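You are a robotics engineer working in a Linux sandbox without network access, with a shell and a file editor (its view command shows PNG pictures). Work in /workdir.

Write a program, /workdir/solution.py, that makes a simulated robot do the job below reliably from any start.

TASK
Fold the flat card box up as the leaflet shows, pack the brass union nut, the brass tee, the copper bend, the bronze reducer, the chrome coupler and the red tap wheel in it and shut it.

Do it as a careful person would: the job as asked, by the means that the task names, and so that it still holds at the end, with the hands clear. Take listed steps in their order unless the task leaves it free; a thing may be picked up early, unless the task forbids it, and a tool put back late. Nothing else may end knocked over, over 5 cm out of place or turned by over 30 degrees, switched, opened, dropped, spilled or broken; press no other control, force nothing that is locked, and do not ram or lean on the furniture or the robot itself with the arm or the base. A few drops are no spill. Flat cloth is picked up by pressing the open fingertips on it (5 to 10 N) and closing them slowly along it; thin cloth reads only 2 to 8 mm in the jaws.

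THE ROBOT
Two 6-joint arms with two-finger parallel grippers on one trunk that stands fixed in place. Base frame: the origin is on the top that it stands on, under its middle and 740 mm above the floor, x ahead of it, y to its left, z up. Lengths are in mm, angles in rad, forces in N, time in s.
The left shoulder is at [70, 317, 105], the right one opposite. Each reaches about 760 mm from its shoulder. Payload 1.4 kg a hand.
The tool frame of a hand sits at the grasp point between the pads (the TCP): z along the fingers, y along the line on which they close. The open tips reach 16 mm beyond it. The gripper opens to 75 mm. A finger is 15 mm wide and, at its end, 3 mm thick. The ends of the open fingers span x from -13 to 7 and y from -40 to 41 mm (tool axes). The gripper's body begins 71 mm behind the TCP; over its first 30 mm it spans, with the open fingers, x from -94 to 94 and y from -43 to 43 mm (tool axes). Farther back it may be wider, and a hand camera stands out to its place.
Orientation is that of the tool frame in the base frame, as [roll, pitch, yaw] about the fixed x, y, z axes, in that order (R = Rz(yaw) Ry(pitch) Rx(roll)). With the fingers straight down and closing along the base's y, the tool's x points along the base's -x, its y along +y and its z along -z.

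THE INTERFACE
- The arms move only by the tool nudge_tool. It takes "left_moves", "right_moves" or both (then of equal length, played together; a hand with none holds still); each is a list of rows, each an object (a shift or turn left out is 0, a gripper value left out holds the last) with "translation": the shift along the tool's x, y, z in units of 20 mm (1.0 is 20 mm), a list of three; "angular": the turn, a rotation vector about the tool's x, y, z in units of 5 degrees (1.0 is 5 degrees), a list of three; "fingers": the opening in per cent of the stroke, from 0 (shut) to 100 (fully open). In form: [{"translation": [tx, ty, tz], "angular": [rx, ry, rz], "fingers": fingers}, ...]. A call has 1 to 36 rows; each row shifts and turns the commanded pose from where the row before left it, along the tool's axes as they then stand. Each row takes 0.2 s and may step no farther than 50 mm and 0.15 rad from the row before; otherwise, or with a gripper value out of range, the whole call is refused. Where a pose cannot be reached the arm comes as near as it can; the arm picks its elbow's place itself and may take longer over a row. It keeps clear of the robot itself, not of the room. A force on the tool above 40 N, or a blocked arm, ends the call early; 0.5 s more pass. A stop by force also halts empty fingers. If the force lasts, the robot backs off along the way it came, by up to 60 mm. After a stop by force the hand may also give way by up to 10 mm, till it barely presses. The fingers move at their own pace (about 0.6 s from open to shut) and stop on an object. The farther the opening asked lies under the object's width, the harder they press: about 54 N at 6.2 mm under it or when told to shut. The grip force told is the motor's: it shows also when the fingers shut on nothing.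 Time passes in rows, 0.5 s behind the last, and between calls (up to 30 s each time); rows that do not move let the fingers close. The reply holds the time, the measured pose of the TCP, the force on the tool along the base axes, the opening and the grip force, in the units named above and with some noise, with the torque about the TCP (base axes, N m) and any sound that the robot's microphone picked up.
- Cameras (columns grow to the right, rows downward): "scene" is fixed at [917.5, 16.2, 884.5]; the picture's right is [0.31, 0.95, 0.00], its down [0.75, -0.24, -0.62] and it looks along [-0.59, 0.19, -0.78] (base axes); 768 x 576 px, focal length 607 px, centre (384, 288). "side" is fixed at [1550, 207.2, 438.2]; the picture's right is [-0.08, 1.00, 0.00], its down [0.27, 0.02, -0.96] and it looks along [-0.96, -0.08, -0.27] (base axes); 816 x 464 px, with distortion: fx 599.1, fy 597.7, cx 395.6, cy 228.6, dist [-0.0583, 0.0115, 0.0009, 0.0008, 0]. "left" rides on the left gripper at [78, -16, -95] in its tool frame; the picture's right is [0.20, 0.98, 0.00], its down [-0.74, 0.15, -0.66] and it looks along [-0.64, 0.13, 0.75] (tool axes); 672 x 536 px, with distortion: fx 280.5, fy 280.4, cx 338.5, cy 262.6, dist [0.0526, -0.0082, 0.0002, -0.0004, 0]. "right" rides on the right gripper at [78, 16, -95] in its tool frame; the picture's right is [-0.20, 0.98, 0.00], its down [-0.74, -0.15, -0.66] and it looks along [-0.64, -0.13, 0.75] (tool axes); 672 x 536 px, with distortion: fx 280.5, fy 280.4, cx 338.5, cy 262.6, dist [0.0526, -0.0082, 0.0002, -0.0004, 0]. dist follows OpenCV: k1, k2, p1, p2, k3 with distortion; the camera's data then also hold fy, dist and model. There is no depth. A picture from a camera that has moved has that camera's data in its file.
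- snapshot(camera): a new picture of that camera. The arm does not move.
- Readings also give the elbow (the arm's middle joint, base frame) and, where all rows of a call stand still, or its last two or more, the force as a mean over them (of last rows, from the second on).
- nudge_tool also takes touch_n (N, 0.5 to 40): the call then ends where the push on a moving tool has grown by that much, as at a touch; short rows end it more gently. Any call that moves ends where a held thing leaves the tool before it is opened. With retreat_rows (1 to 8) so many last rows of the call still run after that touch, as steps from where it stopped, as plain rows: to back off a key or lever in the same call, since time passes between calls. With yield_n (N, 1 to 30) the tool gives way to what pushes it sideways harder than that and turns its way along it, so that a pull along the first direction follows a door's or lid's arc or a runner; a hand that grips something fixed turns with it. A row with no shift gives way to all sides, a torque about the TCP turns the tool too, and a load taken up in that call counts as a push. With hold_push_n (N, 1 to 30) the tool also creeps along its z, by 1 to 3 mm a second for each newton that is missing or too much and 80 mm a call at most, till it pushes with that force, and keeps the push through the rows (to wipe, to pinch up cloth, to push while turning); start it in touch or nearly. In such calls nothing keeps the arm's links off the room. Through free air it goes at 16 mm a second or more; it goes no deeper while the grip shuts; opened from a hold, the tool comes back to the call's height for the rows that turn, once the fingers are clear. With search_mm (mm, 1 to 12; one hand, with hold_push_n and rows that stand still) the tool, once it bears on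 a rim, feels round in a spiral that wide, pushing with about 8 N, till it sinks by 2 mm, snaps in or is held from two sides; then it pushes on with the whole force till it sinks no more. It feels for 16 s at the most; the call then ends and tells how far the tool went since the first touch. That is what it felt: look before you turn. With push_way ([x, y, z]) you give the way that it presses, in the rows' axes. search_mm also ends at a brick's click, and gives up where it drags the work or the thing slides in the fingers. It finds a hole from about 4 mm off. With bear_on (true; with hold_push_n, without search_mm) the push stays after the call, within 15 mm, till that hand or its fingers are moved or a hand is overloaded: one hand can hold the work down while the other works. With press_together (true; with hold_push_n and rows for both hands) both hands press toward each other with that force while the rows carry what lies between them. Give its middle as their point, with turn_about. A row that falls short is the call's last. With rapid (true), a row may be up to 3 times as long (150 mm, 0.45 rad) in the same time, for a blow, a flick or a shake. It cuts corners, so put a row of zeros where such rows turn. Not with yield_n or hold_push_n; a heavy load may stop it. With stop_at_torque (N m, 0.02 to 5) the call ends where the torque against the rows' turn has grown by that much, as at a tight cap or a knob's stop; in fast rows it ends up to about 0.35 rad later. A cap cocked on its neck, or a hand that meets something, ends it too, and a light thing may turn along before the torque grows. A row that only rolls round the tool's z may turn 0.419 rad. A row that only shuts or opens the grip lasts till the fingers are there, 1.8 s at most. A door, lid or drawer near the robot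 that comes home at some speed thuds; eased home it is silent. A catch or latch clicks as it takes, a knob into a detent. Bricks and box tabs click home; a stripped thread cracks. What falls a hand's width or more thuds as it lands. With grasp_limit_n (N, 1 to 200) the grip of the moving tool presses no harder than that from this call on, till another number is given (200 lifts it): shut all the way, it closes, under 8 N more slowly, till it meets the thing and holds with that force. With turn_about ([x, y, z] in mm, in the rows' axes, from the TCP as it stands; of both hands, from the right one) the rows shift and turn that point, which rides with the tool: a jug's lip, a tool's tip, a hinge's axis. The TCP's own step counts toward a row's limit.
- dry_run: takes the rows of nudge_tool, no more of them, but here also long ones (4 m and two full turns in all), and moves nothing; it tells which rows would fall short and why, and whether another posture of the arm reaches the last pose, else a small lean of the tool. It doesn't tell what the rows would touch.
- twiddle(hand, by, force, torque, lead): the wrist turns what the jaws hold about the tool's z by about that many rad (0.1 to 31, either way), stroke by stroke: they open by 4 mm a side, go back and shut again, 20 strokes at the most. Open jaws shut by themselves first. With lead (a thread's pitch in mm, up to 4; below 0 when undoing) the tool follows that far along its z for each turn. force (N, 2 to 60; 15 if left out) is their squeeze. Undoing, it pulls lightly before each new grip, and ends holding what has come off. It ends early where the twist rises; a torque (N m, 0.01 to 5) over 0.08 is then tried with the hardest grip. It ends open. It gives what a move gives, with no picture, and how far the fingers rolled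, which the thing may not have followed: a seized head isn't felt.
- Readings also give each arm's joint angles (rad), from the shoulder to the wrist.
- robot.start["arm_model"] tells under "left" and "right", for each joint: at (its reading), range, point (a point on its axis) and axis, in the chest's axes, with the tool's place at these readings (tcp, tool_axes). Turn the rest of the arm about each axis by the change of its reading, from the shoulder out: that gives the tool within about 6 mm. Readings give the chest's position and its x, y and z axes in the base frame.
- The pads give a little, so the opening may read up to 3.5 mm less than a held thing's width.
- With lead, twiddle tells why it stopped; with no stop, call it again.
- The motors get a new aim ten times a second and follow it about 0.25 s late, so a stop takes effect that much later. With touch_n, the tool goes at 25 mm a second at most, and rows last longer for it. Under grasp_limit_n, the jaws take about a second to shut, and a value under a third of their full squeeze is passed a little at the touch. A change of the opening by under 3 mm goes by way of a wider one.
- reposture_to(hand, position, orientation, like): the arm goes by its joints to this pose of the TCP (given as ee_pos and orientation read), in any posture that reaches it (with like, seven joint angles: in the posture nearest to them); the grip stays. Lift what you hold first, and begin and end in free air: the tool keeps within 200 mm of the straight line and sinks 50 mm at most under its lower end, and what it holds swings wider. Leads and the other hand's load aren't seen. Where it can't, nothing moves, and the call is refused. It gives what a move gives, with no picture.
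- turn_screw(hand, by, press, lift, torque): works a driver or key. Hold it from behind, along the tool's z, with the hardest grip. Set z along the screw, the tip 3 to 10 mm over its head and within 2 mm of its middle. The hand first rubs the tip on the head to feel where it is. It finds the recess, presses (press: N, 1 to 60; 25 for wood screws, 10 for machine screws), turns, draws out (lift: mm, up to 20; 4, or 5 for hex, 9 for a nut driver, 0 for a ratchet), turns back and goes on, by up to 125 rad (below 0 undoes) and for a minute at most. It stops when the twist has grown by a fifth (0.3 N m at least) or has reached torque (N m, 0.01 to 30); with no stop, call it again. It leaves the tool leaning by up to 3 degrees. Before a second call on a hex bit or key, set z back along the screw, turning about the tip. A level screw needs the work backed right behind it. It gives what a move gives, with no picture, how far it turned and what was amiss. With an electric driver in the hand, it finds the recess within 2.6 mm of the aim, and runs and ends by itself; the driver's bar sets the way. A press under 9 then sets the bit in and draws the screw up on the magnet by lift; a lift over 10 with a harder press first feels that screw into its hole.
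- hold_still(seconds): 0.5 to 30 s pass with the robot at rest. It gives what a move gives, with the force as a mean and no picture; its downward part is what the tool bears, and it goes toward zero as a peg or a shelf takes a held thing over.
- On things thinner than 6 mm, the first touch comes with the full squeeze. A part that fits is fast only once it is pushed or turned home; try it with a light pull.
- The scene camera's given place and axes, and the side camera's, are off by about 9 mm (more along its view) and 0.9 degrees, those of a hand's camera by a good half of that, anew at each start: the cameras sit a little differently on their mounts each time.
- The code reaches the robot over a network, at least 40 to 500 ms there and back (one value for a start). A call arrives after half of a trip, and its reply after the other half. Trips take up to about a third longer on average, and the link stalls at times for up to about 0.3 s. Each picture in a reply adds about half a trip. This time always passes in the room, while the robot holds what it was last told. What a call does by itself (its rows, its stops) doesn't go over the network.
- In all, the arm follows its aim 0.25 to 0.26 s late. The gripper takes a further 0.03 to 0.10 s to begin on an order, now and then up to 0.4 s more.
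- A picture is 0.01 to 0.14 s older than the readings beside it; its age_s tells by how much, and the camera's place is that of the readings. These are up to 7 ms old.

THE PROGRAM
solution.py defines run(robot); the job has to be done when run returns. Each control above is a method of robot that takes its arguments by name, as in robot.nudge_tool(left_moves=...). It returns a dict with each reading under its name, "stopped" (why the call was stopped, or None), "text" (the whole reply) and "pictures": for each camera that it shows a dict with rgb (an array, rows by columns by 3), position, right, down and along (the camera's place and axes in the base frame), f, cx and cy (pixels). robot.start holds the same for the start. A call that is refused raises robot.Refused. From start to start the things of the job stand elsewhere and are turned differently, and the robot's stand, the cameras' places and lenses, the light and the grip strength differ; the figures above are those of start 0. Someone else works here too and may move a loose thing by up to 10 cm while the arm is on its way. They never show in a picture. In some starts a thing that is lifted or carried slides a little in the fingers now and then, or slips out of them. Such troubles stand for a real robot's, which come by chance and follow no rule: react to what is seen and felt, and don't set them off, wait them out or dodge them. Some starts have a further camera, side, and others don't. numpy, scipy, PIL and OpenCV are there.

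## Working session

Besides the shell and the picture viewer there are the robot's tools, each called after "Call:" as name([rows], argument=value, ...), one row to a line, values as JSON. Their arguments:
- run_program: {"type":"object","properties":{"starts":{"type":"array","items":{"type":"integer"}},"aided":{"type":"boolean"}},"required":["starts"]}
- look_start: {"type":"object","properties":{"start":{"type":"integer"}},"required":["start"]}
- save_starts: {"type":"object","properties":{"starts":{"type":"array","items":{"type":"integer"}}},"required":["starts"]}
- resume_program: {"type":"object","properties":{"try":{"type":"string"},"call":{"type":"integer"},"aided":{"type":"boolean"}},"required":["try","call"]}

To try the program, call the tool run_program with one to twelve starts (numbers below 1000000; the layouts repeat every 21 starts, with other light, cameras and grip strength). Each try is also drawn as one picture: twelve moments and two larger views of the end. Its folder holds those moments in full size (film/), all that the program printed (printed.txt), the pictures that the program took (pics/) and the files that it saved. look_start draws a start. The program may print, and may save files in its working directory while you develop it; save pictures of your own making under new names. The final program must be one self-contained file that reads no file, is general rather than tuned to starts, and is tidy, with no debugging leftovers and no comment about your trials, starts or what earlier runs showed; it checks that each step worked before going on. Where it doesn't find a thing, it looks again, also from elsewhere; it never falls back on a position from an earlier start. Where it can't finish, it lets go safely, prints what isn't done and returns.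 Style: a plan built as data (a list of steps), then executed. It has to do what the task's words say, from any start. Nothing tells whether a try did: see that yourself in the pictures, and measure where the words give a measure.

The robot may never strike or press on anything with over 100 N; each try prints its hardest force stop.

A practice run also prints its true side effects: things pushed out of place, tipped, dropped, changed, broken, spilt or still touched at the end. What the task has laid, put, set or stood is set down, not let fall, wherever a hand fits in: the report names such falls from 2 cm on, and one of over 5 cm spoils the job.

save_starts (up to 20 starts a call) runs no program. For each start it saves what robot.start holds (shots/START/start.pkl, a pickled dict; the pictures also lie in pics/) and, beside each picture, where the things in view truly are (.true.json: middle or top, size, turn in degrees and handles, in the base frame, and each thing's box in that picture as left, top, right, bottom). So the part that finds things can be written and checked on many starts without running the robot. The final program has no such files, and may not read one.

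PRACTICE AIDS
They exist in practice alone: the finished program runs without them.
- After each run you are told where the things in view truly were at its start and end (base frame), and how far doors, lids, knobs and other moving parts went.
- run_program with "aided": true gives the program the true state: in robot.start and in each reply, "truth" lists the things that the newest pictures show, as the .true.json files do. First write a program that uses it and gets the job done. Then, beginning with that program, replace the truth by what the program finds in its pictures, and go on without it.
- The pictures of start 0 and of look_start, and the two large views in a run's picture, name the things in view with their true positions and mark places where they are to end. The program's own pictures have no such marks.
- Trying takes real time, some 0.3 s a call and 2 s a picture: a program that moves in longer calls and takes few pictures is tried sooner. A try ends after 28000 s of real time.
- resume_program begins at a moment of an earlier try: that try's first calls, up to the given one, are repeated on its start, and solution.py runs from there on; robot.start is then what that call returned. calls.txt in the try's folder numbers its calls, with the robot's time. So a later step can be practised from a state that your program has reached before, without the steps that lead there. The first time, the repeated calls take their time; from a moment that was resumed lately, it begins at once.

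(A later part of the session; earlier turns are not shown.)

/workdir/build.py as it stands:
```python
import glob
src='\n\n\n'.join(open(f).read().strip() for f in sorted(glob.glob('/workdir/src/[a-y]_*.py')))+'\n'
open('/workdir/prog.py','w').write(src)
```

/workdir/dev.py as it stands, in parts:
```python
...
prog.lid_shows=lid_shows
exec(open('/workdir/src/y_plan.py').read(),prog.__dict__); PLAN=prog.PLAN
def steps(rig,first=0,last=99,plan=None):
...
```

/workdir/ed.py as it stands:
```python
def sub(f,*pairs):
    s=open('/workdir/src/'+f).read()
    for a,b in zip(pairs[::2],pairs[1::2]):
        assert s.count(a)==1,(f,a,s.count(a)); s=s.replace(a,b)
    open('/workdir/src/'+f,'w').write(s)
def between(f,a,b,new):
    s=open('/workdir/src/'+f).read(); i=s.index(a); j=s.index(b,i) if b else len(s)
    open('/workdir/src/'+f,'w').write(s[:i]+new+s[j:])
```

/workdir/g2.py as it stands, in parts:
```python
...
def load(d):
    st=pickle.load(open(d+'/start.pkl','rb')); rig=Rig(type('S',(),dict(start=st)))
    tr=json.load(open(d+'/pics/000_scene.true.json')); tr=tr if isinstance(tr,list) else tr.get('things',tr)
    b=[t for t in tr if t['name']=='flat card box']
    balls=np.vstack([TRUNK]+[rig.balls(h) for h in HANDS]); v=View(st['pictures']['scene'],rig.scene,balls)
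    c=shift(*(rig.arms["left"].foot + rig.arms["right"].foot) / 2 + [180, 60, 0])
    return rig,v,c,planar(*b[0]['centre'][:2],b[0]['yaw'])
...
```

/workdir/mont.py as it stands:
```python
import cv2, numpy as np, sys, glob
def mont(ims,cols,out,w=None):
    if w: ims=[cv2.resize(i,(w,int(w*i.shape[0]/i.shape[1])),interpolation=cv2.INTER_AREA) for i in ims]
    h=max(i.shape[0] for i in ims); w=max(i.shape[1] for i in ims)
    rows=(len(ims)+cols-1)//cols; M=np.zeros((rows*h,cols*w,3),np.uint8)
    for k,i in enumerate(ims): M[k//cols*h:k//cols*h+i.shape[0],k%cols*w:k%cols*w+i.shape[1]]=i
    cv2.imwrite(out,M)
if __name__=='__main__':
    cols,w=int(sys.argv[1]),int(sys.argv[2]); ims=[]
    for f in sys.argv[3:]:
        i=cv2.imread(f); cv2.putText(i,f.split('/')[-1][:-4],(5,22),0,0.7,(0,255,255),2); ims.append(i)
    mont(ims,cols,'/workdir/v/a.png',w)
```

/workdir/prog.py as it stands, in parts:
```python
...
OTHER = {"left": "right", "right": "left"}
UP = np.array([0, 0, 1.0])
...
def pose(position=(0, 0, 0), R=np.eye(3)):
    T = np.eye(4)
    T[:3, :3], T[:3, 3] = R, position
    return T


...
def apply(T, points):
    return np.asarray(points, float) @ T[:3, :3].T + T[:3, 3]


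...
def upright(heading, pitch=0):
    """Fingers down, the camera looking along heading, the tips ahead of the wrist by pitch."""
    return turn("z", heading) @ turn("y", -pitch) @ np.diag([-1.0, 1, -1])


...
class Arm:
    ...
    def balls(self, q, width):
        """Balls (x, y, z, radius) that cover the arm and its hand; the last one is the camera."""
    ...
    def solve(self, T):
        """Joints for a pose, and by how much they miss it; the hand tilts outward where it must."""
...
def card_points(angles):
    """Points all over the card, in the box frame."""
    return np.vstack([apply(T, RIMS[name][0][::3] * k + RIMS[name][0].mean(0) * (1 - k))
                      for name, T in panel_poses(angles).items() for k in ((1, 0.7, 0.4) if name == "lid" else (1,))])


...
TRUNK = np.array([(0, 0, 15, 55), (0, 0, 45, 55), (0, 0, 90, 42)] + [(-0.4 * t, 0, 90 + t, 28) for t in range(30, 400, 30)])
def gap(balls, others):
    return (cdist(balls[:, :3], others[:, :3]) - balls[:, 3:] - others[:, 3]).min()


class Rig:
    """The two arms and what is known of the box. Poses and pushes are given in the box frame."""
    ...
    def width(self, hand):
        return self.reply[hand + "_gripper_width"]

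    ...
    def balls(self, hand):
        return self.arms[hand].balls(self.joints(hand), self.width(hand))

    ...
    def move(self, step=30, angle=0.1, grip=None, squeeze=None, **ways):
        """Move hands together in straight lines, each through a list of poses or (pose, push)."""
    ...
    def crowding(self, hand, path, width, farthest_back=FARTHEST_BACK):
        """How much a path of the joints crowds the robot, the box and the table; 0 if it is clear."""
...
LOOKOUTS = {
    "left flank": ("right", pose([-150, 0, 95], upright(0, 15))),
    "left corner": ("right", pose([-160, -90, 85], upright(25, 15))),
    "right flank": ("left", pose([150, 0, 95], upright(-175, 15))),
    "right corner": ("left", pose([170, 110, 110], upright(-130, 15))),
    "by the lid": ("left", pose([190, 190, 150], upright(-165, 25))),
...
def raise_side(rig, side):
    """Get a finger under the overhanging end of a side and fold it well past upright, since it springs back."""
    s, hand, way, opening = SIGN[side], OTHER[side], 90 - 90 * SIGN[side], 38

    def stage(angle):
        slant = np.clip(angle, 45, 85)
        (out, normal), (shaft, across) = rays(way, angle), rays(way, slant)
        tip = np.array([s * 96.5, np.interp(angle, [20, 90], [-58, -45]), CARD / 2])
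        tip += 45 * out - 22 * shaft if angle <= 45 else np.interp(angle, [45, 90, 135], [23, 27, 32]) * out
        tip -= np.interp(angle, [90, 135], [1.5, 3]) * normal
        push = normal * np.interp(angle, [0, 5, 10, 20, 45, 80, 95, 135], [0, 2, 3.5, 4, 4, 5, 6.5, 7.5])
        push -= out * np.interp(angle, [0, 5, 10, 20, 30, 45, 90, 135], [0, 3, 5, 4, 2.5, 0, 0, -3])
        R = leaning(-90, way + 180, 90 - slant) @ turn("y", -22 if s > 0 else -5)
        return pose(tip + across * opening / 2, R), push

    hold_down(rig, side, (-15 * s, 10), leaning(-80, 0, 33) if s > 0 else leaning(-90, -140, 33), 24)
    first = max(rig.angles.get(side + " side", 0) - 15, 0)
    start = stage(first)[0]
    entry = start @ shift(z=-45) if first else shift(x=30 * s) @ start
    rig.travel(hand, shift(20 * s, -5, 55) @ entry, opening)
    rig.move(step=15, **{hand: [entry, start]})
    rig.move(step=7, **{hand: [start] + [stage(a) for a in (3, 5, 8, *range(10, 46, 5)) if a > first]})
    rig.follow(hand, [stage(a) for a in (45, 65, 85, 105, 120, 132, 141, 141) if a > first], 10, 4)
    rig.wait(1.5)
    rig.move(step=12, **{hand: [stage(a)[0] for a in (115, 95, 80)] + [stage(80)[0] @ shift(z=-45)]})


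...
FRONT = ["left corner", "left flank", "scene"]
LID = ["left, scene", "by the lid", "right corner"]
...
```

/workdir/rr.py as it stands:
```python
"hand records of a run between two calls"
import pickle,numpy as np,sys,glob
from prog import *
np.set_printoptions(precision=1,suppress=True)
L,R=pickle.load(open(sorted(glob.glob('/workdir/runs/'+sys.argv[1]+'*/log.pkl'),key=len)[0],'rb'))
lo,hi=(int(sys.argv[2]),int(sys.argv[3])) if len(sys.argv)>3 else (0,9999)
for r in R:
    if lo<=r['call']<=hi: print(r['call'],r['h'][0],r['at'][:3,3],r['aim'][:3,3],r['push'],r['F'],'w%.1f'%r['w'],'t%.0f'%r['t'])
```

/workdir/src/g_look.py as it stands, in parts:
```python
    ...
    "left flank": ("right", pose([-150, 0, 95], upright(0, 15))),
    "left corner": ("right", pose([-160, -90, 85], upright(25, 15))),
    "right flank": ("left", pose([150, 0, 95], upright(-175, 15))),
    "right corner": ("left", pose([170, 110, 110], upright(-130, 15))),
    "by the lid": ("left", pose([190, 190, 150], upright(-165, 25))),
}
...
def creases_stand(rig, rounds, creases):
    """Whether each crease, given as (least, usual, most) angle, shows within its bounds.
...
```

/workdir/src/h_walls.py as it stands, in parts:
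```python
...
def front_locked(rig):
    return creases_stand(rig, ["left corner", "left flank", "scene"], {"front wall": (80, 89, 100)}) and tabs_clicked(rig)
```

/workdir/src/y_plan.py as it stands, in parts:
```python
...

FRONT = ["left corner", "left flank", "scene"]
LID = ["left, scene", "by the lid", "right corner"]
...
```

```bash
cd /workdir && for d in runs/08[238]_start*; do echo -n "${d:5} "; sed -n '/STEP 12 /,/STEP 13 /p' $d/dev.txt | grep "wall top" | awk '{printf "%s %s | ",$4,$5}'; echo; done; python3 mont.py 3 560 runs/088_start3054/views/04[345].png; cat src/c_sight.py
```

```text
082_start1008 52 q0.12 | 54 q0.42 | 
082_start1012 52 q0.10 | 56 q0.45 | 
082_start1014 52 q0.00 | 54 q0.44 | 
082_start1020 52 q0.21 | 
082_start1022 52 q0.12 | 54 q0.48 | 
082_start1023 52 q0.06 | 52 q0.09 | 52 q0.50 | 
082_start1024 52 q0.10 | 52 q0.17 | 56 q0.60 | 
082_start1026 52 q0.12 | 54 q0.38 | 
082_start1027 52 q0.31 | 
083_start2017 52 q0.16 | 54 q0.43 | 
083_start2018 52 q0.00 | 52 q0.49 | 
083_start2019 52 q0.16 | 52 q0.28 | 
083_start2021 52 q0.15 | 52 q0.37 | 52 q0.29 | 
083_start2023 50 q0.15 | 52 q0.34 | 
083_start2024 52 q0.16 | 52 q0.47 | 
083_start2025 52 q0.06 | 54 q0.44 | 
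083_start2026 
083_start2027 54 q0.02 | 50 q0.46 | 
088_start2021 52 q0.21 | 
088_start2024 52 q0.15 | 52 q0.45 | 
088_start2026 52 q0.00 | 52 q0.00 | 52 q0.62 | 
088_start3038 50 q0.05 | 50 q0.09 | 48 q0.51 | 
088_start3042 52 q0.00 | 48 q0.36 | 
088_start3050 52 q0.15 | 52 q0.22 | 
088_start3052 52 q0.10 | 54 q0.38 | 
088_start3054 52 q0.08 | 52 q0.13 | 52 q0.15 | 52 q0.13 | 52 q0.12 | 52 q0.11 | 54 q0.15 | 54 q0.15 | 50 q0.22 | 
088_start3084 54 q0.28 | 52 q0.31 | 
# ---------------------------------------------------------------- seeing the box

class View:
    """A picture, the pose of its camera, and balls that cover the robot at that moment."""

    def __init__(self, picture, camera, balls):
        self.pose, self.balls = camera, balls
        self.rgb = np.asarray(picture["rgb"], np.float32)
        self.focal = np.array([picture["f"], picture.get("fy", picture["f"])])
        self.centre = np.array([picture["cx"], picture["cy"]])
        self.lens = picture.get("dist", np.zeros(5))
        self.cardness = np.log(np.maximum(self.rgb @ np.float32([0.5, 0.5, -0.5]), 0) + 20)
        self.warmth = cv2.GaussianBlur(np.log((self.rgb[..., 0] + 8) / (self.rgb[..., 2] + 8)), (0, 0), 1)
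        self.slopes = {}

    def pixels(self, points, camera=None):
        camera = self.pose if camera is None else camera
        c = (points - camera[:3, 3]) @ camera[:3, :3]
        depth = np.maximum(c[..., 2], 1e-3)
        x, y = c[..., 0] / depth, c[..., 1] / depth
        k1, k2, p1, p2, k3 = self.lens
        r = np.minimum(x * x + y * y, 3)
        bent = [x * k + 2 * p1 * x * y + p2 * (r + 2 * x * x), y * k + 2 * p2 * x * y + p1 * (r + 2 * y * y)]
        return np.stack(bent, -1) * self.focal + self.centre

    def shows(self, points):
        pixels = self.pixels(points)
        framed = ((pixels > 3) & (pixels < np.array(self.rgb.shape[1::-1]) - 4)).all(-1)
        rays, centres = points - self.pose[:3, 3], self.balls[:, :3] - self.pose[:3, 3]
        length = norm(rays, axis=-1, keepdims=True)
        onward = (rays / length) @ centres.T
        nearest = np.clip(onward, 0, length)
        miss = (centres ** 2).sum(1) - 2 * nearest * onward + nearest ** 2
        return framed & (miss > self.balls[:, 3] ** 2).all(-1)

    def slope(self, blur):
        """The gradient of cardness, scaled so that a step reads alike at every blur."""
        if blur not in self.slopes:
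            smooth = cv2.GaussianBlur(self.cardness, (0, 0), blur)
            self.slopes[blur] = np.dstack(np.gradient(smooth)[::-1]) * np.float32(2.5 * math.hypot(blur, 1))
        return self.slopes[blur]

    def edge_response(self, points, along, level, tolerance):
        """From -1 to 1: how well the picture shows an edge within so many mm of each point."""
        scale = self.focal[0] / np.median(norm(points[0] - self.pose[:3, 3], axis=-1))
        at = self.pixels(points)
        way = unit(self.pixels(points + along) - at)
        g = sample(self.slope(2 ** max(round(math.log2(tolerance * scale)), 0)), at)
        inward = g[..., 0] * way[..., 1] - g[..., 1] * way[..., 0]
        return (np.where(level, inward, abs(inward)) - abs((g * way).sum(-1))) / (norm(g, axis=-1) + 0.2)


def sample(image, pixels):
    return cv2.remap(image, pixels.astype(np.float32), None, cv2.INTER_LINEAR, borderMode=cv2.BORDER_REPLICATE)


def ramp(value, low, high):
    return np.float32(np.clip((value - low) / (high - low), 0, 1))


def grid(*axes):
    return np.stack(np.meshgrid(*axes, indexing="ij"), -1).reshape(-1, len(axes))


def placed(points, moves):
    """The points once for each move (x, y, yaw)."""
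    c, s = cos(moves[:, 2:]), sin(moves[:, 2:])
    x, y, z = points.T
    return np.stack([c * x - s * y + moves[:, :1], s * x + c * y + moves[:, 1:2], z + 0 * c], -1)


def find_box(views, frame, angles, reach, twist, panels=PANELS, finest=0.4):
    """The box frame near the given one that fits the views best, and how well it fits (0 to 1)."""
    step, quality = max(reach / 8, 2.0), 0
    while step >= finest:
        turns = max(math.ceil(twist / step * 3), 1)
        shifts = np.arange(-reach, reach + 0.01, step)
        moves = grid(shifts, shifts, np.linspace(-twist, twist, 2 * turns + 1))
        score, count = np.zeros(len(moves)), 0
        for view in views:
            points, along, level = visible_edges(view, frame, angles, panels)
            if len(points) < 20:
                continue
            every = slice(None, None, max(int(step / 3), 1))
            points, along, level = points[every], along[every], level[every]
            count += len(points)
            for i in range(0, len(moves), 300):
                part = moves[i:i + 300]
                score[i:i + 300] += view.edge_response(
                    apply(frame, placed(points, part)), placed(along, part * [0, 0, 1]) @ frame[:3, :3].T,
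                    level, step * 0.6).sum(1)
        if not count:
            return frame, 0
        frame, quality = frame @ planar(*moves[score.argmax()]), score.max() / count
        reach, twist, step = step * 1.5, step / 2, step / 2
    return frame, quality


def search_box(view, frame, angles):
    """As find_box, for a box that may lie far from that frame."""
    guesses = [find_box([view], frame @ planar(0, 0, yaw), angles, 150, 15, finest=8)[0] for yaw in (-30, 0, 30)]
    return max((find_box([view], guess, angles, 16, 4) for guess in guesses + [frame]), key=itemgetter(1))


def search_blank(view, centre):
    """The frame of the flat blank, however it is turned, by its shape in a top view around that centre."""
    cell, half, reach = 8, 38, 19
    points = apply(centre, grid(*[np.arange(-half - reach, half + reach + 1) * cell] * 2, [0]))
    seen = view.shows(points).reshape(2 * (half + reach) + 1, -1)
    likeness = cv2.GaussianBlur(view.cardness + 2 * np.minimum(view.warmth, 0.45), (0, 0), 2)
    top = sample(likeness, view.pixels(points).reshape(*seen.shape, 2))
    top = np.float32(seen * (ramp(top, *np.percentile(top[seen], [65, 88])) - 0.5))
    patch = grid(*[np.arange(-half, half + 1) * cell] * 2, [-1])
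    shape = np.float32(behind_card(patch, 1e5 * UP, panel_poses({}))).reshape(2 * half + 1, -1)
    kernel = cv2.GaussianBlur(shape, (0, 0), 0.7) - cv2.GaussianBlur(shape, (0, 0), 2)
    turned = (cv2.warpAffine(kernel, cv2.getRotationMatrix2D((half, half), yaw, 1), kernel.shape) for yaw in range(0, 360, 3))
    scores = np.array([cv2.matchTemplate(top, kernel, cv2.TM_CCORR) for kernel in turned])
    k, i, j = np.unravel_index(scores.argmax(), scores.shape)
    return centre @ planar((i - reach) * cell, (j - reach) * cell, 3 * k)


def find_angle(views, frame, angles, name, likely):
    """The angle of a crease that fits the views best, and how well it fits (0 to 1)."""
    trials, scores, counts = np.arange(0, 131, 2.0), [], []
    slack = 2.4 if name in carried_by("back wall") else 1.2
    for angle in trials:
        response = []
        for view in views:
            points, along, level = visible_edges(view, frame, {**angles, name: angle}, carried_by(name))
            if len(points):
                near = apply(frame, points + slack * np.vstack([np.eye(3), -np.eye(3), np.zeros(3)])[:, None])
                response += [*view.edge_response(near, along @ frame[:3, :3].T, level, 0.6 * slack).max(0)]
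        scores.append(np.sum(response))
        counts.append(len(response))
    scores, counts = np.array(scores), np.array(counts)
    usual = np.median(scores / np.maximum(counts, 1))
    best = np.argmax((scores - usual * counts) / np.sqrt(counts + 10) + 1.2 * np.exp(-((trials - likely) / 14) ** 2))
    return trials[best], scores[best] / (counts[best] + 5)


def rough_camera(view, frame):
    """Where the camera stood, seen from the flat blank, by ever narrower rounds of random trials."""
    eye = apply(inv(frame), view.pose[:3, 3])
    points, along, level = (part[::2] for part in visible_edges(view, frame, {}))
    random, mean, spread = np.random.default_rng(0), np.zeros(6), np.diag([15, 15, 6, 2.5, 2.5, 3.0]) ** 2
    for tolerance in np.geomspace(9, 1.2, 12):
        moves = random.multivariate_normal(mean, spread, 1200)
        turns = Rotation.from_rotvec(moves[:, 3:], degrees=True).as_matrix().transpose(0, 2, 1)
        moved = (points - eye) @ turns + eye + moves[:, None, :3]
        score = view.edge_response(apply(frame, moved), along @ turns @ frame[:3, :3].T, level, tolerance).mean(1)
        best = moves[np.argsort(-score)[:50]]
        mean, spread = best.mean(0), np.cov(best.T) * 1.5
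    return inv(frame @ shift(*mean[:3]) @ about(eye, rotation(np.radians(mean[3:])))) @ view.pose


def find_camera(view, frame):
    """As rough_camera, but to a fraction of a pixel; None if the blank does not show as it should."""
    if len(visible_edges(view, frame, {})[0]) < 80:
        return None
    camera = rough_camera(view, frame)
    view.slopes.clear()
    points, along, _ = visible_edges(view, view.pose @ inv(camera), {})
    brightness = cv2.GaussianBlur(view.rgb[..., :2].mean(2) + 25, (0, 0), 0.7)
    for reach in (6, 4, 3, 3):
        at = view.pixels(points, camera)
        outward = unit(view.pixels(points + along, camera) - at)[:, ::-1] * [-1, 1]
        offsets = np.arange(-reach - 1, reach + 1.1, 0.5)
        profile = sample(brightness, at[:, None] + outward[:, None] * offsets[:, None])
        fall = (profile[:, :-2] - profile[:, 2:]) / (profile.max(1, keepdims=True) + 1)
        k = fall[:, 1:-1].argmax(1) + 1
        a, b, c = (fall[np.arange(len(k)), k + i] for i in (-1, 0, 1))
        edge = at + outward * (offsets[k + 1] + np.clip((a - c) / (a - 2 * b + c - 1e-9) / 4, -0.5, 0.5))[:, None]

        def misses(x):
            return ((view.pixels(points, camera @ small_motion(x)) - edge) * outward).sum(1)[b > 0.05]

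        x = least_squares(lambda x: np.r_[misses(x), x * 0.05], np.zeros(6), loss="cauchy", f_scale=reach / 6).x
        fitting = (abs(misses(x)) < 1).sum()
        camera = camera @ small_motion(x)
    return camera if fitting > max(60, 0.6 * len(points)) else None


FINGERTIPS = np.array([(6, -39.5, 0), (6, 39.5, 0)])


def find_fingertips(arm, views):
    """The pixels of the two open fingertips, which stay dark while the card passes behind them."""
    cardness = np.max([cv2.GaussianBlur(np.exp(view.cardness), (0, 0), 0.7) for view in views], 0)
    tips = []
    for x, y in views[0].pixels(FINGERTIPS, arm.mount).astype(int):
        window = cardness[y - 40:y + 50, x - 40:x + 40]
        threshold = (np.median(window[:30]) + np.percentile(window[-15:], 10)) / 2
        _, labels, stats, _ = cv2.connectedComponentsWithStats((window < threshold).astype(np.uint8))
        finger = 1 + stats[1:, cv2.CC_STAT_AREA].argmax()
        top = stats[finger, cv2.CC_STAT_TOP]
        tips.append([x - 40 + np.nonzero(labels[top:top + 2] == finger)[1].mean(), y - 40.5 + top])
    return np.array(tips)


Sighting = namedtuple("Sighting", "hand joints view camera placement")


def fit_arms(arms, sightings, placements):
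    """Both arms' errors and the blank's placements that fit the sightings best, and each sighting's miss."""
    views = {hand: [s.view for s in sightings if s.hand == hand] for hand in HANDS}
    tips = {hand: find_fingertips(arms[hand], views[hand]) for hand in HANDS}

    def unpack(x):
        errors = dict(zip(HANDS, ERROR_MEAN + x[:46].reshape(2, -1) * ERROR_SPREAD))
        return errors, [T @ planar(*move) for T, move in zip(placements, x[46:].reshape(-1, 3))]

    def misses(errors, frames):
        for s in sightings:
            arm, e = arms[s.hand], errors[s.hand]
            miss = inv(arm.tip(s.joints, e)) @ frames[s.placement] @ s.camera @ inv(arm.true_mount(e))
            yield np.r_[miss[:3, 3], np.degrees(rotation_vector(miss[:3, :3])) * 2.5]

    def residuals(x):
        errors, frames = unpack(x)
        off = [views[h][0].pixels(FINGERTIPS, arms[h].true_mount(errors[h])) - tips[h] for h in HANDS]
        return np.r_[np.ravel(list(misses(errors, frames))) / 0.7, np.ravel(off) / 1.5, x[:46], x[46:] / 100]

    errors, frames = unpack(least_squares(residuals, np.zeros(46 + 3 * len(placements)), method="lm", ftol=1e-3).x)
    return errors, frames, [norm(miss) for miss in misses(errors, frames)]


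def find_table(sights, arms):
    """The table frame, from the edge that the right arm is clamped to, where the warm wood ends.

    A sight is a view and the frame of the blank in it. The origin lies abreast of the left arm.
    """
    way, distance, foot, flat = -20, 60, arms["right"].foot, panel_poses({})
    for ways, distances, gap in ((np.arange(-70, 71, 1.5), np.arange(-48, 49, 6.0), 9),
                                 (np.arange(-10, 10.1, 0.5), np.arange(-40, 41, 2.0), 3.5),
                                 (np.arange(-1, 1.1, 0.1), np.arange(-8, 8.1, 1.0), 2.5)):
        lines = grid(way + ways, distance + distances)
        outward = np.c_[cos(lines[:, 0]), sin(lines[:, 0])]
        moves = np.c_[foot[:2] + lines[:, 1:] * outward, lines[:, 0]]
        spots = np.array([placed(grid([side], np.linspace(100, 750, 28), [0]), moves) for side in (-gap, gap)])
        score = np.zeros(len(lines))
        for view, blank in sights:
            shown = np.vstack([view.shows(part).all(0) for part in np.array_split(spots, 20, axis=1)])
            shown[shown] = ~behind_card(apply(inv(blank), spots[0][shown]), 1000 * UP, flat)
            inner, outer = view.pixels(spots)
            nearness = np.minimum(norm(np.gradient(inner, axis=1), axis=-1) / 20, 1)
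            step = np.clip(sample(view.warmth, inner) - sample(view.warmth, outer), -0.15, 0.15)
            above = outward @ (view.pose[:2, 3] - foot[:2]) < lines[:, 1]
            score += (step * nearness * shown).sum(1) * above
        way, distance = lines[score.argmax()]
    if score.max() < 0.7:
        raise Failed("the table's edge is not to be seen")
    table = planar(*(foot + distance * compass(way))[:2], way + 90)
    return table @ shift(x=apply(inv(table), arms["left"].foot)[0])
```

View /workdir/v/a.png

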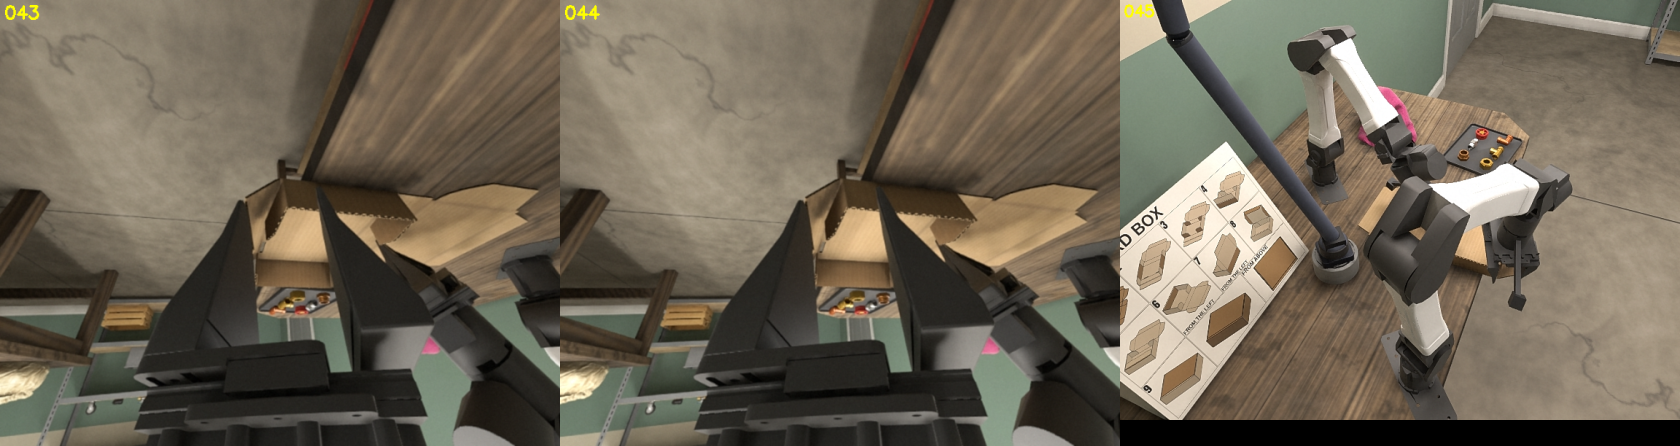

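```bash
cd /workdir && cat > lo.py <<'E'
"room at the lookouts when a check begins"
import pickle,numpy as np,glob,sys
from prog import *
np.set_printoptions(precision=0,suppress=True,linewidth=200)
def parts(rig,hand,q,width):
    card = np.pad(apply(rig.box, card_points(rig.angles)), [(0, 0), (0, 1)]); b=rig.arms[hand].balls(q,width)
    own = np.vstack([[*rig.arms[hand].foot + 40 * UP, 45], b[:9] + [0, 0, 0, 5]])
    _, inland, height = apply(inv(rig.table), b[19:, :3]).T
    return [gap(b,TRUNK),gap(b,rig.balls(OTHER[hand]))-15,gap(b[19:],own),gap(b,card),(np.hypot(np.minimum(inland, 0), np.maximum(height, 0)) - b[19:, 3]).min() - 10]
out={}
for d in sorted(glob.glob('runs/08[238]*/log.pkl')):
    D=d[:-7]; L,R=pickle.load(open(d,'rb')); M=pickle.load(open(D+'marks.pkl','rb'))
    if 22 not in M: continue
    for s,places in {3:['left flank','left corner'],4:['right flank','right corner'],5:['right flank','right corner'],6:['right flank','right corner'],7:['right flank','right corner'],8:['left flank','left corner'],9:['left flank','left corner'],10:['left flank','left corner'],11:FRONT[:2],12:FRONT[:2],14:FRONT[:2],15:LID[1:],17:LID[1:],18:LID[1:],19:LID[1:]}.items():
        l=[x for x in L if x['step']==s][-1]
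        rig=Rig.__new__(Rig); rig.__dict__.update(pickle.loads(M[s+1])[0]); rig.reply=l['r']
        for p in places:
            h,g=LOOKOUTS[p]; q=rig.arms[h].solve(rig.box@g)[0]; out.setdefault((s,p),[]).append(parts(rig,h,q,rig.width(h))+[rig.crowding(h,[q],rig.width(h))])
print('trunk other own card table')
for k,v in out.items():
    v=np.array(v); print(k,'min',v[:,:5].min(0),'med',np.median(v[:,:5],0),'skipped',(v[:,5]>=100).sum(),'of',len(v))
E
python3 lo.py
```

```text
trunk other own card table
(3, 'left flank') min [168.  85.  35.  61.  81.] med [183.  87.  48.  62.  81.] skipped 0 of 26
(3, 'left corner') min [211.  99.  73.  57.  75.] med [213. 102.  93.  58.  78.] skipped 0 of 26
(4, 'right flank') min [210.  50. 163.  59.  79.] med [212.  54. 168.  59.  80.] skipped 0 of 26
(4, 'right corner') min [210. 114. 165.  81.  96.] med [213. 124. 176.  81.  96.] skipped 0 of 26
(5, 'right flank') min [210.  77. 163.  58.  81.] med [212.  81. 168.  59.  81.] skipped 0 of 26
(5, 'right corner') min [210. 146. 164.  94.  96.] med [213. 152. 175.  96.  96.] skipped 0 of 26
(6, 'right flank') min [210.  79. 163.  58.  81.] med [213.  83. 168.  60.  81.] skipped 0 of 26
(6, 'right corner') min [210. 147. 163.  95.  96.] med [213. 153. 175.  97.  96.] skipped 0 of 26
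(7, 'right flank') min [210.  76. 163.  61.  81.] med [212.  82. 168.  62.  81.] skipped 0 of 26
(7, 'right corner') min [210. 146. 162.  97.  96.] med [213. 153. 174.  98.  96.] skipped 0 of 26
(8, 'left flank') min [182.  73.  39.  58.  81.] med [196.  78.  53.  58.  81.] skipped 0 of 26
(8, 'left corner') min [211.  92.  78.  58.  83.] med [213.  94.  99.  58.  87.] skipped 0 of 26
(9, 'left flank') min [181.  74.  39.  59.  81.] med [196.  78.  52.  59.  81.] skipped 0 of 26
(9, 'left corner') min [211.  91.  79.  63.  83.] med [213.  94.  99.  64.  87.] skipped 0 of 26
(10, 'left flank') min [181.  74.  38.  60.  81.] med [196.  78.  53.  61.  81.] skipped 0 of 26
(10, 'left corner') min [211.  92.  79.  65.  82.] med [213.  94.  98.  67.  87.] skipped 0 of 26
(11, 'left corner') min [211.  35.  77.  65.  82.] med [213.  38.  98.  67.  89.] skipped 0 of 26
(11, 'left flank') min [181. -33.  37.  60.  81.] med [198. -29.  52.  61.  81.] skipped 26 of 26
(12, 'left corner') min [211.  82.  76.  49.  76.] med [213.  85.  97.  51.  80.] skipped 0 of 26
(12, 'left flank') min [173.   6.  38.  60.  81.] med [185.  10.  52.  61.  81.] skipped 10 of 26
(14, 'left corner') min [211.  80.  80.  70.  78.] med [213.  84. 101.  72.  83.] skipped 0 of 26
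(14, 'left flank') min [181.   4.  39.  66.  81.] med [192.   9.  53.  66.  81.] skipped 16 of 26
(15, 'by the lid') min [210. 163. 107.  73. 128.] med [213. 168. 119.  74. 130.] skipped 0 of 26
(15, 'right corner') min [210.  61. 161.  35.  96.] med [213.  64. 167.  39.  96.] skipped 0 of 26
(17, 'by the lid') min [210. 115. 159.  72. 125.] med [213. 117. 167.  75. 127.] skipped 0 of 26
(17, 'right corner') min [210.   8. 164.  51.  93.] med [213.  13. 168.  55.  94.] skipped 1 of 26
(18, 'by the lid') min [210. 181. 123.  98. 133.] med [213. 185. 130. 105. 134.] skipped 0 of 26
(18, 'right corner') min [210.  61. 157.  69.  96.] med [213.  64. 164.  76.  96.] skipped 0 of 26
(19, 'by the lid') min [210. 166. 112. 101. 129.] med [213. 171. 120. 113. 130.] skipped 0 of 26
(19, 'right corner') min [210.  62. 160.  75.  96.] med [213.  65. 166.  80.  96.] skipped 0 of 26
```

```bash
cd /workdir && cat > /tmp/e.py <<'E'
import sys; sys.path.insert(0,'/workdir')
from ed import *
sub('g_look.py','''    "left corner":''','''    "left front": ("right", pose([-160, -28, 95], upright(0, 15))),
    "left corner":''','''    return creases_stand(rig, ["left corner"''' if 0 else '    "by the lid"','    "by the lid"')
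sub('h_walls.py','["left corner", "left flank", "scene"]','["left corner", "left front", "scene"]')
sub('y_plan.py','FRONT = ["left corner", "left flank", "scene"]','FRONT = ["left corner", "left front", "scene"]')
E
python3 /tmp/e.py && python3 build.py && python3 lo.py | grep front; python3 rr.py 088_start2024 114 152; echo; python3 rr.py 088_start2021 100 125 | grep -v "^.* r "
```

```text
(11, 'left front') min [205.  -7.  30.  66.  81.] med [211.  -5.  45.  68.  81.] skipped 26 of 26
(12, 'left front') min [197.  35.  31.  62.  81.] med [209.  39.  46.  68.  81.] skipped 0 of 26
(14, 'left front') min [204.  33.  32.  73.  81.] med [211.  38.  48.  73.  81.] skipped 0 of 26
115 l [13.8  9.2 76.6] [15.8  9.1 72.8] [0. 0. 0.] [ 0.3  0.2 -1.7] w0.0 t170
116 l [151.9  -2.9  93.4] [149.9   0.   94.9] [0. 0. 0.] [-1.3  6.7 -2.2] w0.0 t173
117 r [-15.8   8.4  64.9] [-15.   10.1  68. ] [0. 0. 0.] [1.3 0.7 1.8] w0.0 t176
120 r [-27.3  14.9  -5.4] [-14.9  10.1   3. ] [  0.   0. -24.] [-1.8 -0.2 27.8] w0.0 t180
121 l [167.1 -67.1  52.9] [162.4 -63.   52.8] [0. 0. 0.] [-1.8  2.3 -0.7] w38.0 t183
122 l [117.6 -60.7   1.3] [112.4 -58.   -2.2] [0. 0. 0.] [ 5.3 -4.7  3.5] w37.9 t185
123 l [ 78.2 -54.   46.1] [100.2 -53.3  30. ] [-2.8  0.   2.8] [ 3.9 -5.9  0.7] w38.0 t188
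124 l [ 78.  -53.1  45.3] [100.2 -53.3  30. ] [-2.8  0.   2.8] [ 2.3 -4.5  0.4] w38.0 t189
125 l [ 76.4 -55.   52.6] [ 77.8 -53.   45.2] [0. 0. 0.] [-1.1  0.5 -0.3] w54.0 t190
126 l [121.6 -47.7  94. ] [113.5 -35.2  99.9] [0. 0. 0.] [-3.8  5.6 -3. ] w54.0 t192
127 r [-19.   12.2   4.7] [-26.5  14.5  -5.1] [0. 0. 0.] [-2.4  0.1  5.6] w0.0 t194
128 r [-51.   12.4 102.1] [-51.7  13.3 100. ] [0. 0. 0.] [ 0.2  0.5 -0.7] w0.0 t197
129 l [151.4  -0.8  92.2] [149.9  -0.   94.9] [0. 0. 0.] [-1.2  1.1 -2. ] w54.0 t200
131 l [171.4 109.7 109.1] [170.  110.  109.9] [0. 0. 0.] [ 1.2 -3.1  1.7] w54.0 t203
134 r [-15.8  10.   65.4] [-15.   10.1  68. ] [0. 0. 0.] [-0.5 -0.6  0.5] w0.0 t205
137 r [-26.7  13.   -4.9] [-14.9  10.1   3. ] [  0.   0. -24.] [-1.6  0.2 26. ] w0.0 t209
138 l [164.5 -63.9  52.5] [162.4 -63.   52.8] [0. 0. 0.] [-1.8  1.9 -0.4] w38.0 t211
139 l [112.9 -60.   -2.4] [112.4 -58.   -2.2] [0. 0. 0.] [ 2.2 -4.  -0.7] w38.0 t213
140 l [100.4 -57.9  24.5] [100.2 -53.3  30. ] [-2.8  0.   2.8] [ 6.  -5.5 -3.2] w38.4 t216
141 l [100.4 -57.9  24.5] [100.2 -53.3  30. ] [-2.8  0.   2.8] [ 5.5 -5.  -2.8] w38.4 t217
142 l [ 87.1 -55.7  30.1] [ 91.  -49.6  31.2] [-3.6  1.2  3.1] [ 4.3 -5.5 -2.1] w38.3 t218
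143 l [ 79.1 -47.8  30. ] [ 81.3 -45.9  29.4] [-4.1  2.3  2.6] [ 4.7 -5.8 -1.7] w38.3 t220
144 l [ 74.  -47.5  28.5] [ 72.  -45.   31.2] [-5.2  2.6  1.4] [ 7.3 -6.3 -0.6] w38.5 t220
145 l [ 66.6 -46.9  28.3] [ 64.5 -45.   30.5] [-5.9  2.7  0.8] [ 6.4 -5.7 -0.1] w38.5 t222
146 l [ 52.3 -42.2  30.3] [ 58.5 -45.   28.5] [-6.5  2.7 -0.1] [ 5.  -4.5  0.8] w38.4 t222
147 l [ 51.5 -42.1  29. ] [ 54.5 -45.   25.5] [-5.5  2.2 -1.7] [ 4.7 -4.2  4.2] w38.4 t223
148 l [ 51.5 -42.4  28.2] [ 54.5 -45.   25.5] [-5.2  1.6 -2.7] [4.9 0.7 3.3] w38.4 t224
150 l [ 92.2 -31.6  72.7] [ 91.  -30.   71.2] [0. 0. 0.] [ 0.1 -0.8 -1.4] w38.0 t229
151 l [152.6  -5.3  95.5] [149.9   0.   94.9] [0. 0. 0.] [-1.3  3.6 -1.8] w38.0 t232

108 l [11.9  9.5 75.4] [10.5 10.6 72.9] [0. 0. 0.] [-0.4  0.6 -1.4] w0.0 t187
109 l [153.    0.1  96.2] [149.9  -0.   94.9] [0. 0. 0.] [-0.9  5.6 -2. ] w0.0 t190
114 l [166.7 -64.1  53.1] [162.5 -63.1  52.8] [0. 0. 0.] [-0.9  1.9 -0.8] w38.1 t201
115 l [111.7 -58.3  -4. ] [112.5 -58.   -2.2] [0. 0. 0.] [ 3.4 -4.6  1.3] w37.8 t203
116 l [100.2 -57.3  24.9] [100.4 -53.4  30.1] [-2.8  0.   2.8] [ 4.3 -1.3 -3.4] w38.4 t207
117 l [100.2 -57.3  24.8] [100.4 -53.4  30.1] [-2.8  0.   2.8] [ 3.5 -4.1 -3.1] w38.4 t208
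118 l [ 86.7 -54.2  32.3] [ 91.1 -49.7  31.3] [-3.6  1.1  3.1] [ 4.5 -6.1 -1.5] w38.4 t209
119 l [ 76.9 -49.   29.5] [ 81.4 -45.9  29.4] [-4.2  1.9  2. ] [ 4.5 -4.4 -0.2] w38.4 t211
120 l [ 73.8 -48.6  30. ] [ 72.1 -45.   31.3] [-4.9  2.4  1.1] [ 5.5 -6.4 -0.5] w38.6 t212
121 l [ 66.1 -46.5  29.5] [ 64.6 -45.   30.6] [-5.6  2.8  0.5] [ 6.2 -7.7  0.2] w38.6 t213
122 l [ 54.1 -40.3  27.9] [ 58.6 -45.   28.6] [-6.1  2.8 -0.4] [ 4.7 -4.2  2.7] w38.4 t214
123 l [ 51.2 -40.1  26.3] [ 54.7 -45.   25.6] [-5.2  2.3 -1.7] [ 4.5 -3.2  5. ] w38.4 t215
124 l [ 51.1 -40.1  26.3] [ 54.7 -45.   25.6] [-4.9  1.6 -2.2] [ 4.4 -1.   4.2] w38.4 t216
```

```bash
cd /workdir && cat > /tmp/e.py <<'E'
import sys; sys.path.insert(0,'/workdir')
from ed import *
sub('h_walls.py','rig.move(step=15, **{hand: [entry, start]})','rig.move(step=15, **{hand: [entry, entry, entry, start]})')
E
python3 /tmp/e.py && python3 build.py && cp prog.py prog_090.py && cp prog.py solution.py && wc solution.py && python3 -c "import solution" && cat src/f_blank.py src/l_shut.py
```

```text
 1934 11572 89595 solution.py
# ---------------------------------------------------------------- finding and placing the blank

# Ways to look at the blank: height of the tips; heading and way of leaning, from the arm's own bearing; lean.
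FIRST_LOOKS = [(140, 0, 0, 15), (110, 5, -60, 20), (50, 10, 0, 5), (110, 40, 40, 22)]
CLOSER_LOOKS = [(120, 0, 0, 15), (80, 0, 65, 30), (80, 0, -65, 30), (80, 0, 0, 35), (80, -65, 0, 12), (80, 65, 0, 12)]
AT_EDGE = planar(-55, 29, 0)
PARKING = {"left": (20, 330), "right": (-25, 330)}


def looking_at(target, R, height):
    """The pose of a hand, turned by R, in which its camera shows the target clear of the fingers."""
    eye, ray = R @ [78, 0, -111], R @ [-sin(24), 0, cos(24)]
    return pose(target - eye - ray * (target[2] - height - eye[2]) / ray[2], R)


def bearing_from(rig, hand, point):
    """The compass direction, in the box frame, in which an arm reaches for that point."""
    return bearing(point - apply(inv(rig.box), rig.arms[hand].foot))


def park(rig, hand, width=75):
    way, radius = PARKING[hand]
    place = rig.arms[hand].foot + radius * compass(way) + 170 * UP
    rig.travel(hand, inv(rig.box) @ pose(place, upright(way, 15)), width)


def search_from_afar(rig):
    """Find the box again in the scene camera's picture."""
    frame, quality = search_box(rig.view("scene"), rig.box, rig.angles)
    if quality < 0.15:
        raise Failed("the box is not to be seen")
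    rig.box = frame


def sight_blank(rig, hand, goal):
    """Look at the flat blank from that pose, if there is room; the sighting, or None."""
    if rig.crowding(hand, [rig.arms[hand].solve(rig.box @ goal)[0]], 75) > 100:
        return None
    rig.travel(hand, goal, 75)
    rig.wait(0.5)
    view = rig.view(hand)
    camera = find_camera(view, rig.box)
    if camera is None:
        camera = find_camera(view, find_box([view], rig.box, {}, 104, 10, finest=5)[0])
    return None if camera is None else Sighting(hand, rig.joints(hand), view, camera, len(rig.placements))


def take_sightings(rig, looks):
    """Look at the flat blank with both hands, and correct the arms' models and the box frame by it."""
    sightings, target = list(rig.sightings), np.array([0, 10, 0])
    for hand in HANDS:
        way = bearing_from(rig, hand, target)
        goals = (looking_at(target, leaning(way + heading, way + toward, lean), z) for z, heading, toward, lean in looks)
        sightings += filter(None, [sight_blank(rig, hand, goal) for goal in goals])
        park(rig, hand)
    while all(sum(s.hand == hand and s.placement == len(rig.placements) for s in sightings) >= 2 for hand in HANDS):
        errors, frames, misses = fit_arms(rig.arms, sightings, rig.placements + [rig.box])
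        if max(misses) < 2.5:
            break
        del sightings[np.argmax(misses)]
    else:
        raise Failed("too few looks at the blank agree")
    for hand in HANDS:
        rig.arms[hand].errors = errors[hand]
    rig.sightings, rig.placements, rig.box = sightings, frames, frames[-1]
    for s in sightings:
        s.view.pose = frames[s.placement] @ s.camera
    rig.table = find_table([(s.view, frames[s.placement]) for s in sightings], rig.arms)


def survey(rig, middle):
    """Look for the blank around that place with each hand's camera, from high up."""
    target = (inv(rig.box) @ middle)[:3, 3]
    for hand in HANDS:
        rig.travel(hand, looking_at(target, upright(bearing_from(rig, hand, target), 15), 180), 75)
        view = rig.view(hand)
        park(rig, hand)
        frame = search_blank(view, middle)
        if find_camera(view, frame) is not None:
            rig.box = frame
            return


def find_blank(rig):
    rig.box = middle = shift(*(rig.arms["left"].foot + rig.arms["right"].foot) / 2 + [180, 60, 0])
    for hand in HANDS:
        start = rig.aim(hand)
        rig.move(**{hand: shift(z=max(185 - start[2, 3], 0)) @ start})
    for hand in HANDS:
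        park(rig, hand)
    view = rig.view("scene")
    rig.box = search_blank(view, middle)
    camera = find_camera(view, rig.box)
    if camera is None:
        survey(rig, middle)
    take_sightings(rig, FIRST_LOOKS)
    if camera is not None:
        rig.scene = rig.box @ camera


def slide(rig, goal):
    """Press two shut hands on the card and draw it toward a frame, as far as the table bears them."""
    move = inv(rig.box) @ goal

    def spot(hand, place, share=0):
        point = apply(blend(np.eye(4), move, share), [*place, CARD])
        return pose(point, upright(bearing_from(rig, hand, point), 4))

    def borne(hand, place):
        """The largest share of the move that leaves a hand over the table; the card lags behind the hands."""
        return max((share for share in np.arange(0.05, 1.3, 0.05)
                    if (inv(rig.table) @ rig.box @ spot(hand, place, share))[1, 3] > 15), default=0)

    def merit(place):
        arm = rig.arms["right"]
        room = rig.robot_gap("right", arm.balls(arm.solve(rig.box @ spot("right", place))[0], 0))
        return min(room, 14) + 10 * borne("right", place)

    flat = not rig.angles
    places = {"left": (118, 50) if flat else (70, 200)}
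    rig.travel("left", shift(z=35) @ spot("left", places["left"]), 0)
    places["right"] = max([(-118, 50), (-118, 15), (-118, -20), (-115, -55)], key=merit) if flat else (-30, 10)
    rig.travel("right", shift(z=35) @ spot("right", places["right"]), 0)
    share = min(borne(*item) for item in places.items())
    starts, ends = ({hand: spot(hand, places[hand], t) for hand in HANDS} for t in (0, share))
    press = -4 * UP
    pulls = {hand: press + 1.8 * unit((ends[hand] - starts[hand])[:3, 3]) for hand in HANDS}
    rig.move(step=15, **{h: [shift(z=3) @ starts[h], (starts[h], press)] for h in HANDS})
    rig.move(step=12, **{h: [(starts[h], pulls[h]), (ends[h], pulls[h])] for h in HANDS})
    rig.move(step=15, **{h: [ends[h], shift(z=85) @ ends[h]] for h in HANDS})
    rig.box = rig.box @ blend(np.eye(4), move, 0.7 * share)


def at_edge(rig, slack=1.0):
    miss = inv(rig.table @ AT_EDGE) @ rig.box
    return abs(miss[0, 3]) < 12 * slack and abs(miss[1, 3]) < 5 * slack and abs(yaw_of(miss)) < 2.5 * slack


def bring_to_edge(rig):
    """Slide the blank till its front hangs over the table's edge, where fingers get under it."""
    for _ in range(7):
        if at_edge(rig):
            return
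        slide(rig, rig.table @ AT_EDGE)
        rig.box, quality = find_box([rig.view(hand) for hand in HANDS], rig.box, rig.angles, 56, 12)
        if quality < 0.25:
            for hand in HANDS:
                park(rig, hand)
            search_from_afar(rig)
    raise Failed("the blank does not come to the table's edge")


def measured(rig):
    """Whether the arms have been measured against the blank where it now lies."""
    return rig.table is not None and np.allclose(rig.placements[-1], rig.box)


def measure_arms(rig):
    for hand in HANDS:
        park(rig, hand)
    keep_track(rig, ["scene", *HANDS])
    take_sightings(rig, CLOSER_LOOKS)
# ---------------------------------------------------------------- shutting the box

ON_LID, ON_FLAP = leaning(0, -90, 36), leaning(0, 90, 12)
BY_FRONT_WALL = pose([0, -73, 41], leaning(0, 90, 45))
LID_STATES = {                  # the angles of back wall, lid and flap
    "open": (25, 6, 55), "fallen back": (46, 12, 55), "upright": (75, 42, 50), "over": (90, 54, 55),
    "sprung back": (80, 62, 35), "ajar": (89, 75, 42), "flap outside": (90, 83, 38),
    "tucked": (90, 83, 96), "shut": (89, 92, 88),
}


def swung(angle):
    """The lid's pose when it and the back wall have together come round by that angle; 180 is shut."""
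    return panel_poses({"back wall": min(angle, 90), "lid": max(angle - 90, 0)})["lid"]


def hooking(angle):
    """The left fingers lie under the lid's far edge."""
    R = leaning(0, -90, np.interp(angle, [0, 25], [52, 45]))
    tip = apply(swung(angle), [0, 243, 0]) + np.interp(angle, [0, 25], [0, 20]) * R[:, 2] + [0, 3, 0]
    return pose(tip, R), np.array([0, -0.5, 0.3])


def pushing(angle, forward=0, moment=None, lift=0):
    """The left fingers press on the lid, in the end near its crease, where they also keep the box from sliding."""
    T, across, lever = swung(angle), -ON_LID[:, 1], np.interp(angle, [100, 140], [98, 68])
    contact = apply(T, [0, 114 + lever, 0]) if angle > 55 else apply(T, [0, 243, 0]) + 20 * ON_LID[:, 2] - 5 * across
    push = (moment or np.interp(angle, [25, 90, 100, 140], [50, 200, 275, 200])) / lever * T[:3, 2] - [0, forward, 0]
    push[2] -= np.interp(angle, [55, 70, 110, 130], [0, 1.2, 1.2, 0])
    return pose(contact + lift * UP - np.interp(angle, [140, 170], [3.5, -3.5]) * across, ON_LID), push


def tucking(y, z, force=0):
    """The shut right fingers push the flap backward."""
    return pose([0, y, z], ON_FLAP), np.array([0, force, 0])


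def lid_fit(rig, views, reach, twist):
    """The box frame, the quality, the angles and the name of the lid's state that fits the views best."""
    fits = []
    for state, angles in LID_STATES.items():
        angles = {**rig.angles, **dict(zip(("back wall", "lid", "flap"), angles))}
        fits.append((*find_box(views, rig.box, angles, reach, twist, finest=0.9), angles, state))
    return max(fits, key=itemgetter(1))


def lid_shows(rig, wanted):
    """Whether the lid shows in one of the wanted states; if it shows in none, the hands are taken out of the way."""
    for _ in range(2):
        views = [rig.view(camera) for camera in ("scene", *HANDS)]
        fit = lid_fit(rig, views, 32, 4)
        if fit[1] < 0.22:
            fit = max(fit, lid_fit(rig, views, 112, 20), key=itemgetter(1))
        if fit[1] > 0.17:
            rig.box, _, rig.angles, state = fit
            return state in wanted
        back_off(rig)
        clear_hands(rig)
    raise GiveUp("the lid is not to be made out")


def swing_lid(rig):
    """The left hand brings the lid over and keeps it there, while the right steadies the box."""
    if rig.angles["back wall"] > 60:
        return bear_on_lid(rig)
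    place_box(rig, FOR_SHUTTING)
    let_go_of_card(rig)
    first = max(rig.angles["back wall"] - 8, 1)
    behind = shift(y=35) @ hooking(first)[0]
    rig.travel("left", shift(z=70) @ behind, 0)
    keep_track(rig, HANDS)
    rig.move(left=behind)
    rig.travel("right", shift(0, -35, 8) @ BY_FRONT_WALL, 0)
    rig.move(step=10, right=BY_FRONT_WALL)
    rig.move(step=12, left=[hooking(a) for a in (first, 8, 16, 25, 35) if a >= first] + [pushing(45), pushing(55)])
    rig.move(step=12, left=[pushing(a) for a in (70, 80, 90, 100, 110, 120, 130, 135, 142)],
             right=(BY_FRONT_WALL, np.array([0, 2, 0])))
    rig.holder = "left"
    rig.move(step=20, right=[shift(0, -42, 10) @ BY_FRONT_WALL, tucking(-112, 72)])


def bear_on_lid(rig):
    """Put the left fingers on a lid that already leans over the box, and the right ones before its flap."""
    if rig.holder != "left":
        now = min(rig.angles["back wall"] + rig.angles["lid"], 160)
        rig.travel("right", tucking(-120, 72)[0], 0)
        rig.travel("left", pushing(now)[0] @ shift(z=-50), 0)
        rig.move(step=10, left=[pushing(angle) for angle in (now, (now + 142) / 2, 142) if angle >= now])
        rig.holder = "left"


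def tuck_flap(rig):
    """The right hand bends the flap till it drops in behind the front wall; the left holds against it."""
    bear_on_lid(rig)
    rig.move(step=8, left=pushing(144), right=tucking(-112, 72))
    for angle in (150, 156):
        sag = np.clip((rig.aim("left") - rig.at("left"))[2, 3], -5, 8)
        rig.move(step=5, left=pushing(angle, lift=sag))
    rig.move(step=4, left=[pushing(156, pull, lift=sag) for pull in (0, 0.5, 1.5, 2)],
             right=[tucking(-89, 72), tucking(-77, 63, 2.5), tucking(-65, 59, 4), tucking(-58, 58, 5)])
    rig.move(step=3, left=[pushing(164, 2, lift=sag), pushing(171, 2, 300, sag)], right=tucking(-58, 57, 5))
    rig.move(step=10, left=pushing(171, 0.5, 300, sag), right=tucking(-112, 72))


def press_lid(rig):
    if rig.angles["flap"] < 80:
        tuck_flap(rig)
    bear_on_lid(rig)
    rig.move(step=3, left=pushing(180, 1, 750))
    rig.wait(4)
    rig.lift_off("left", 90)
    rig.holder = None
```

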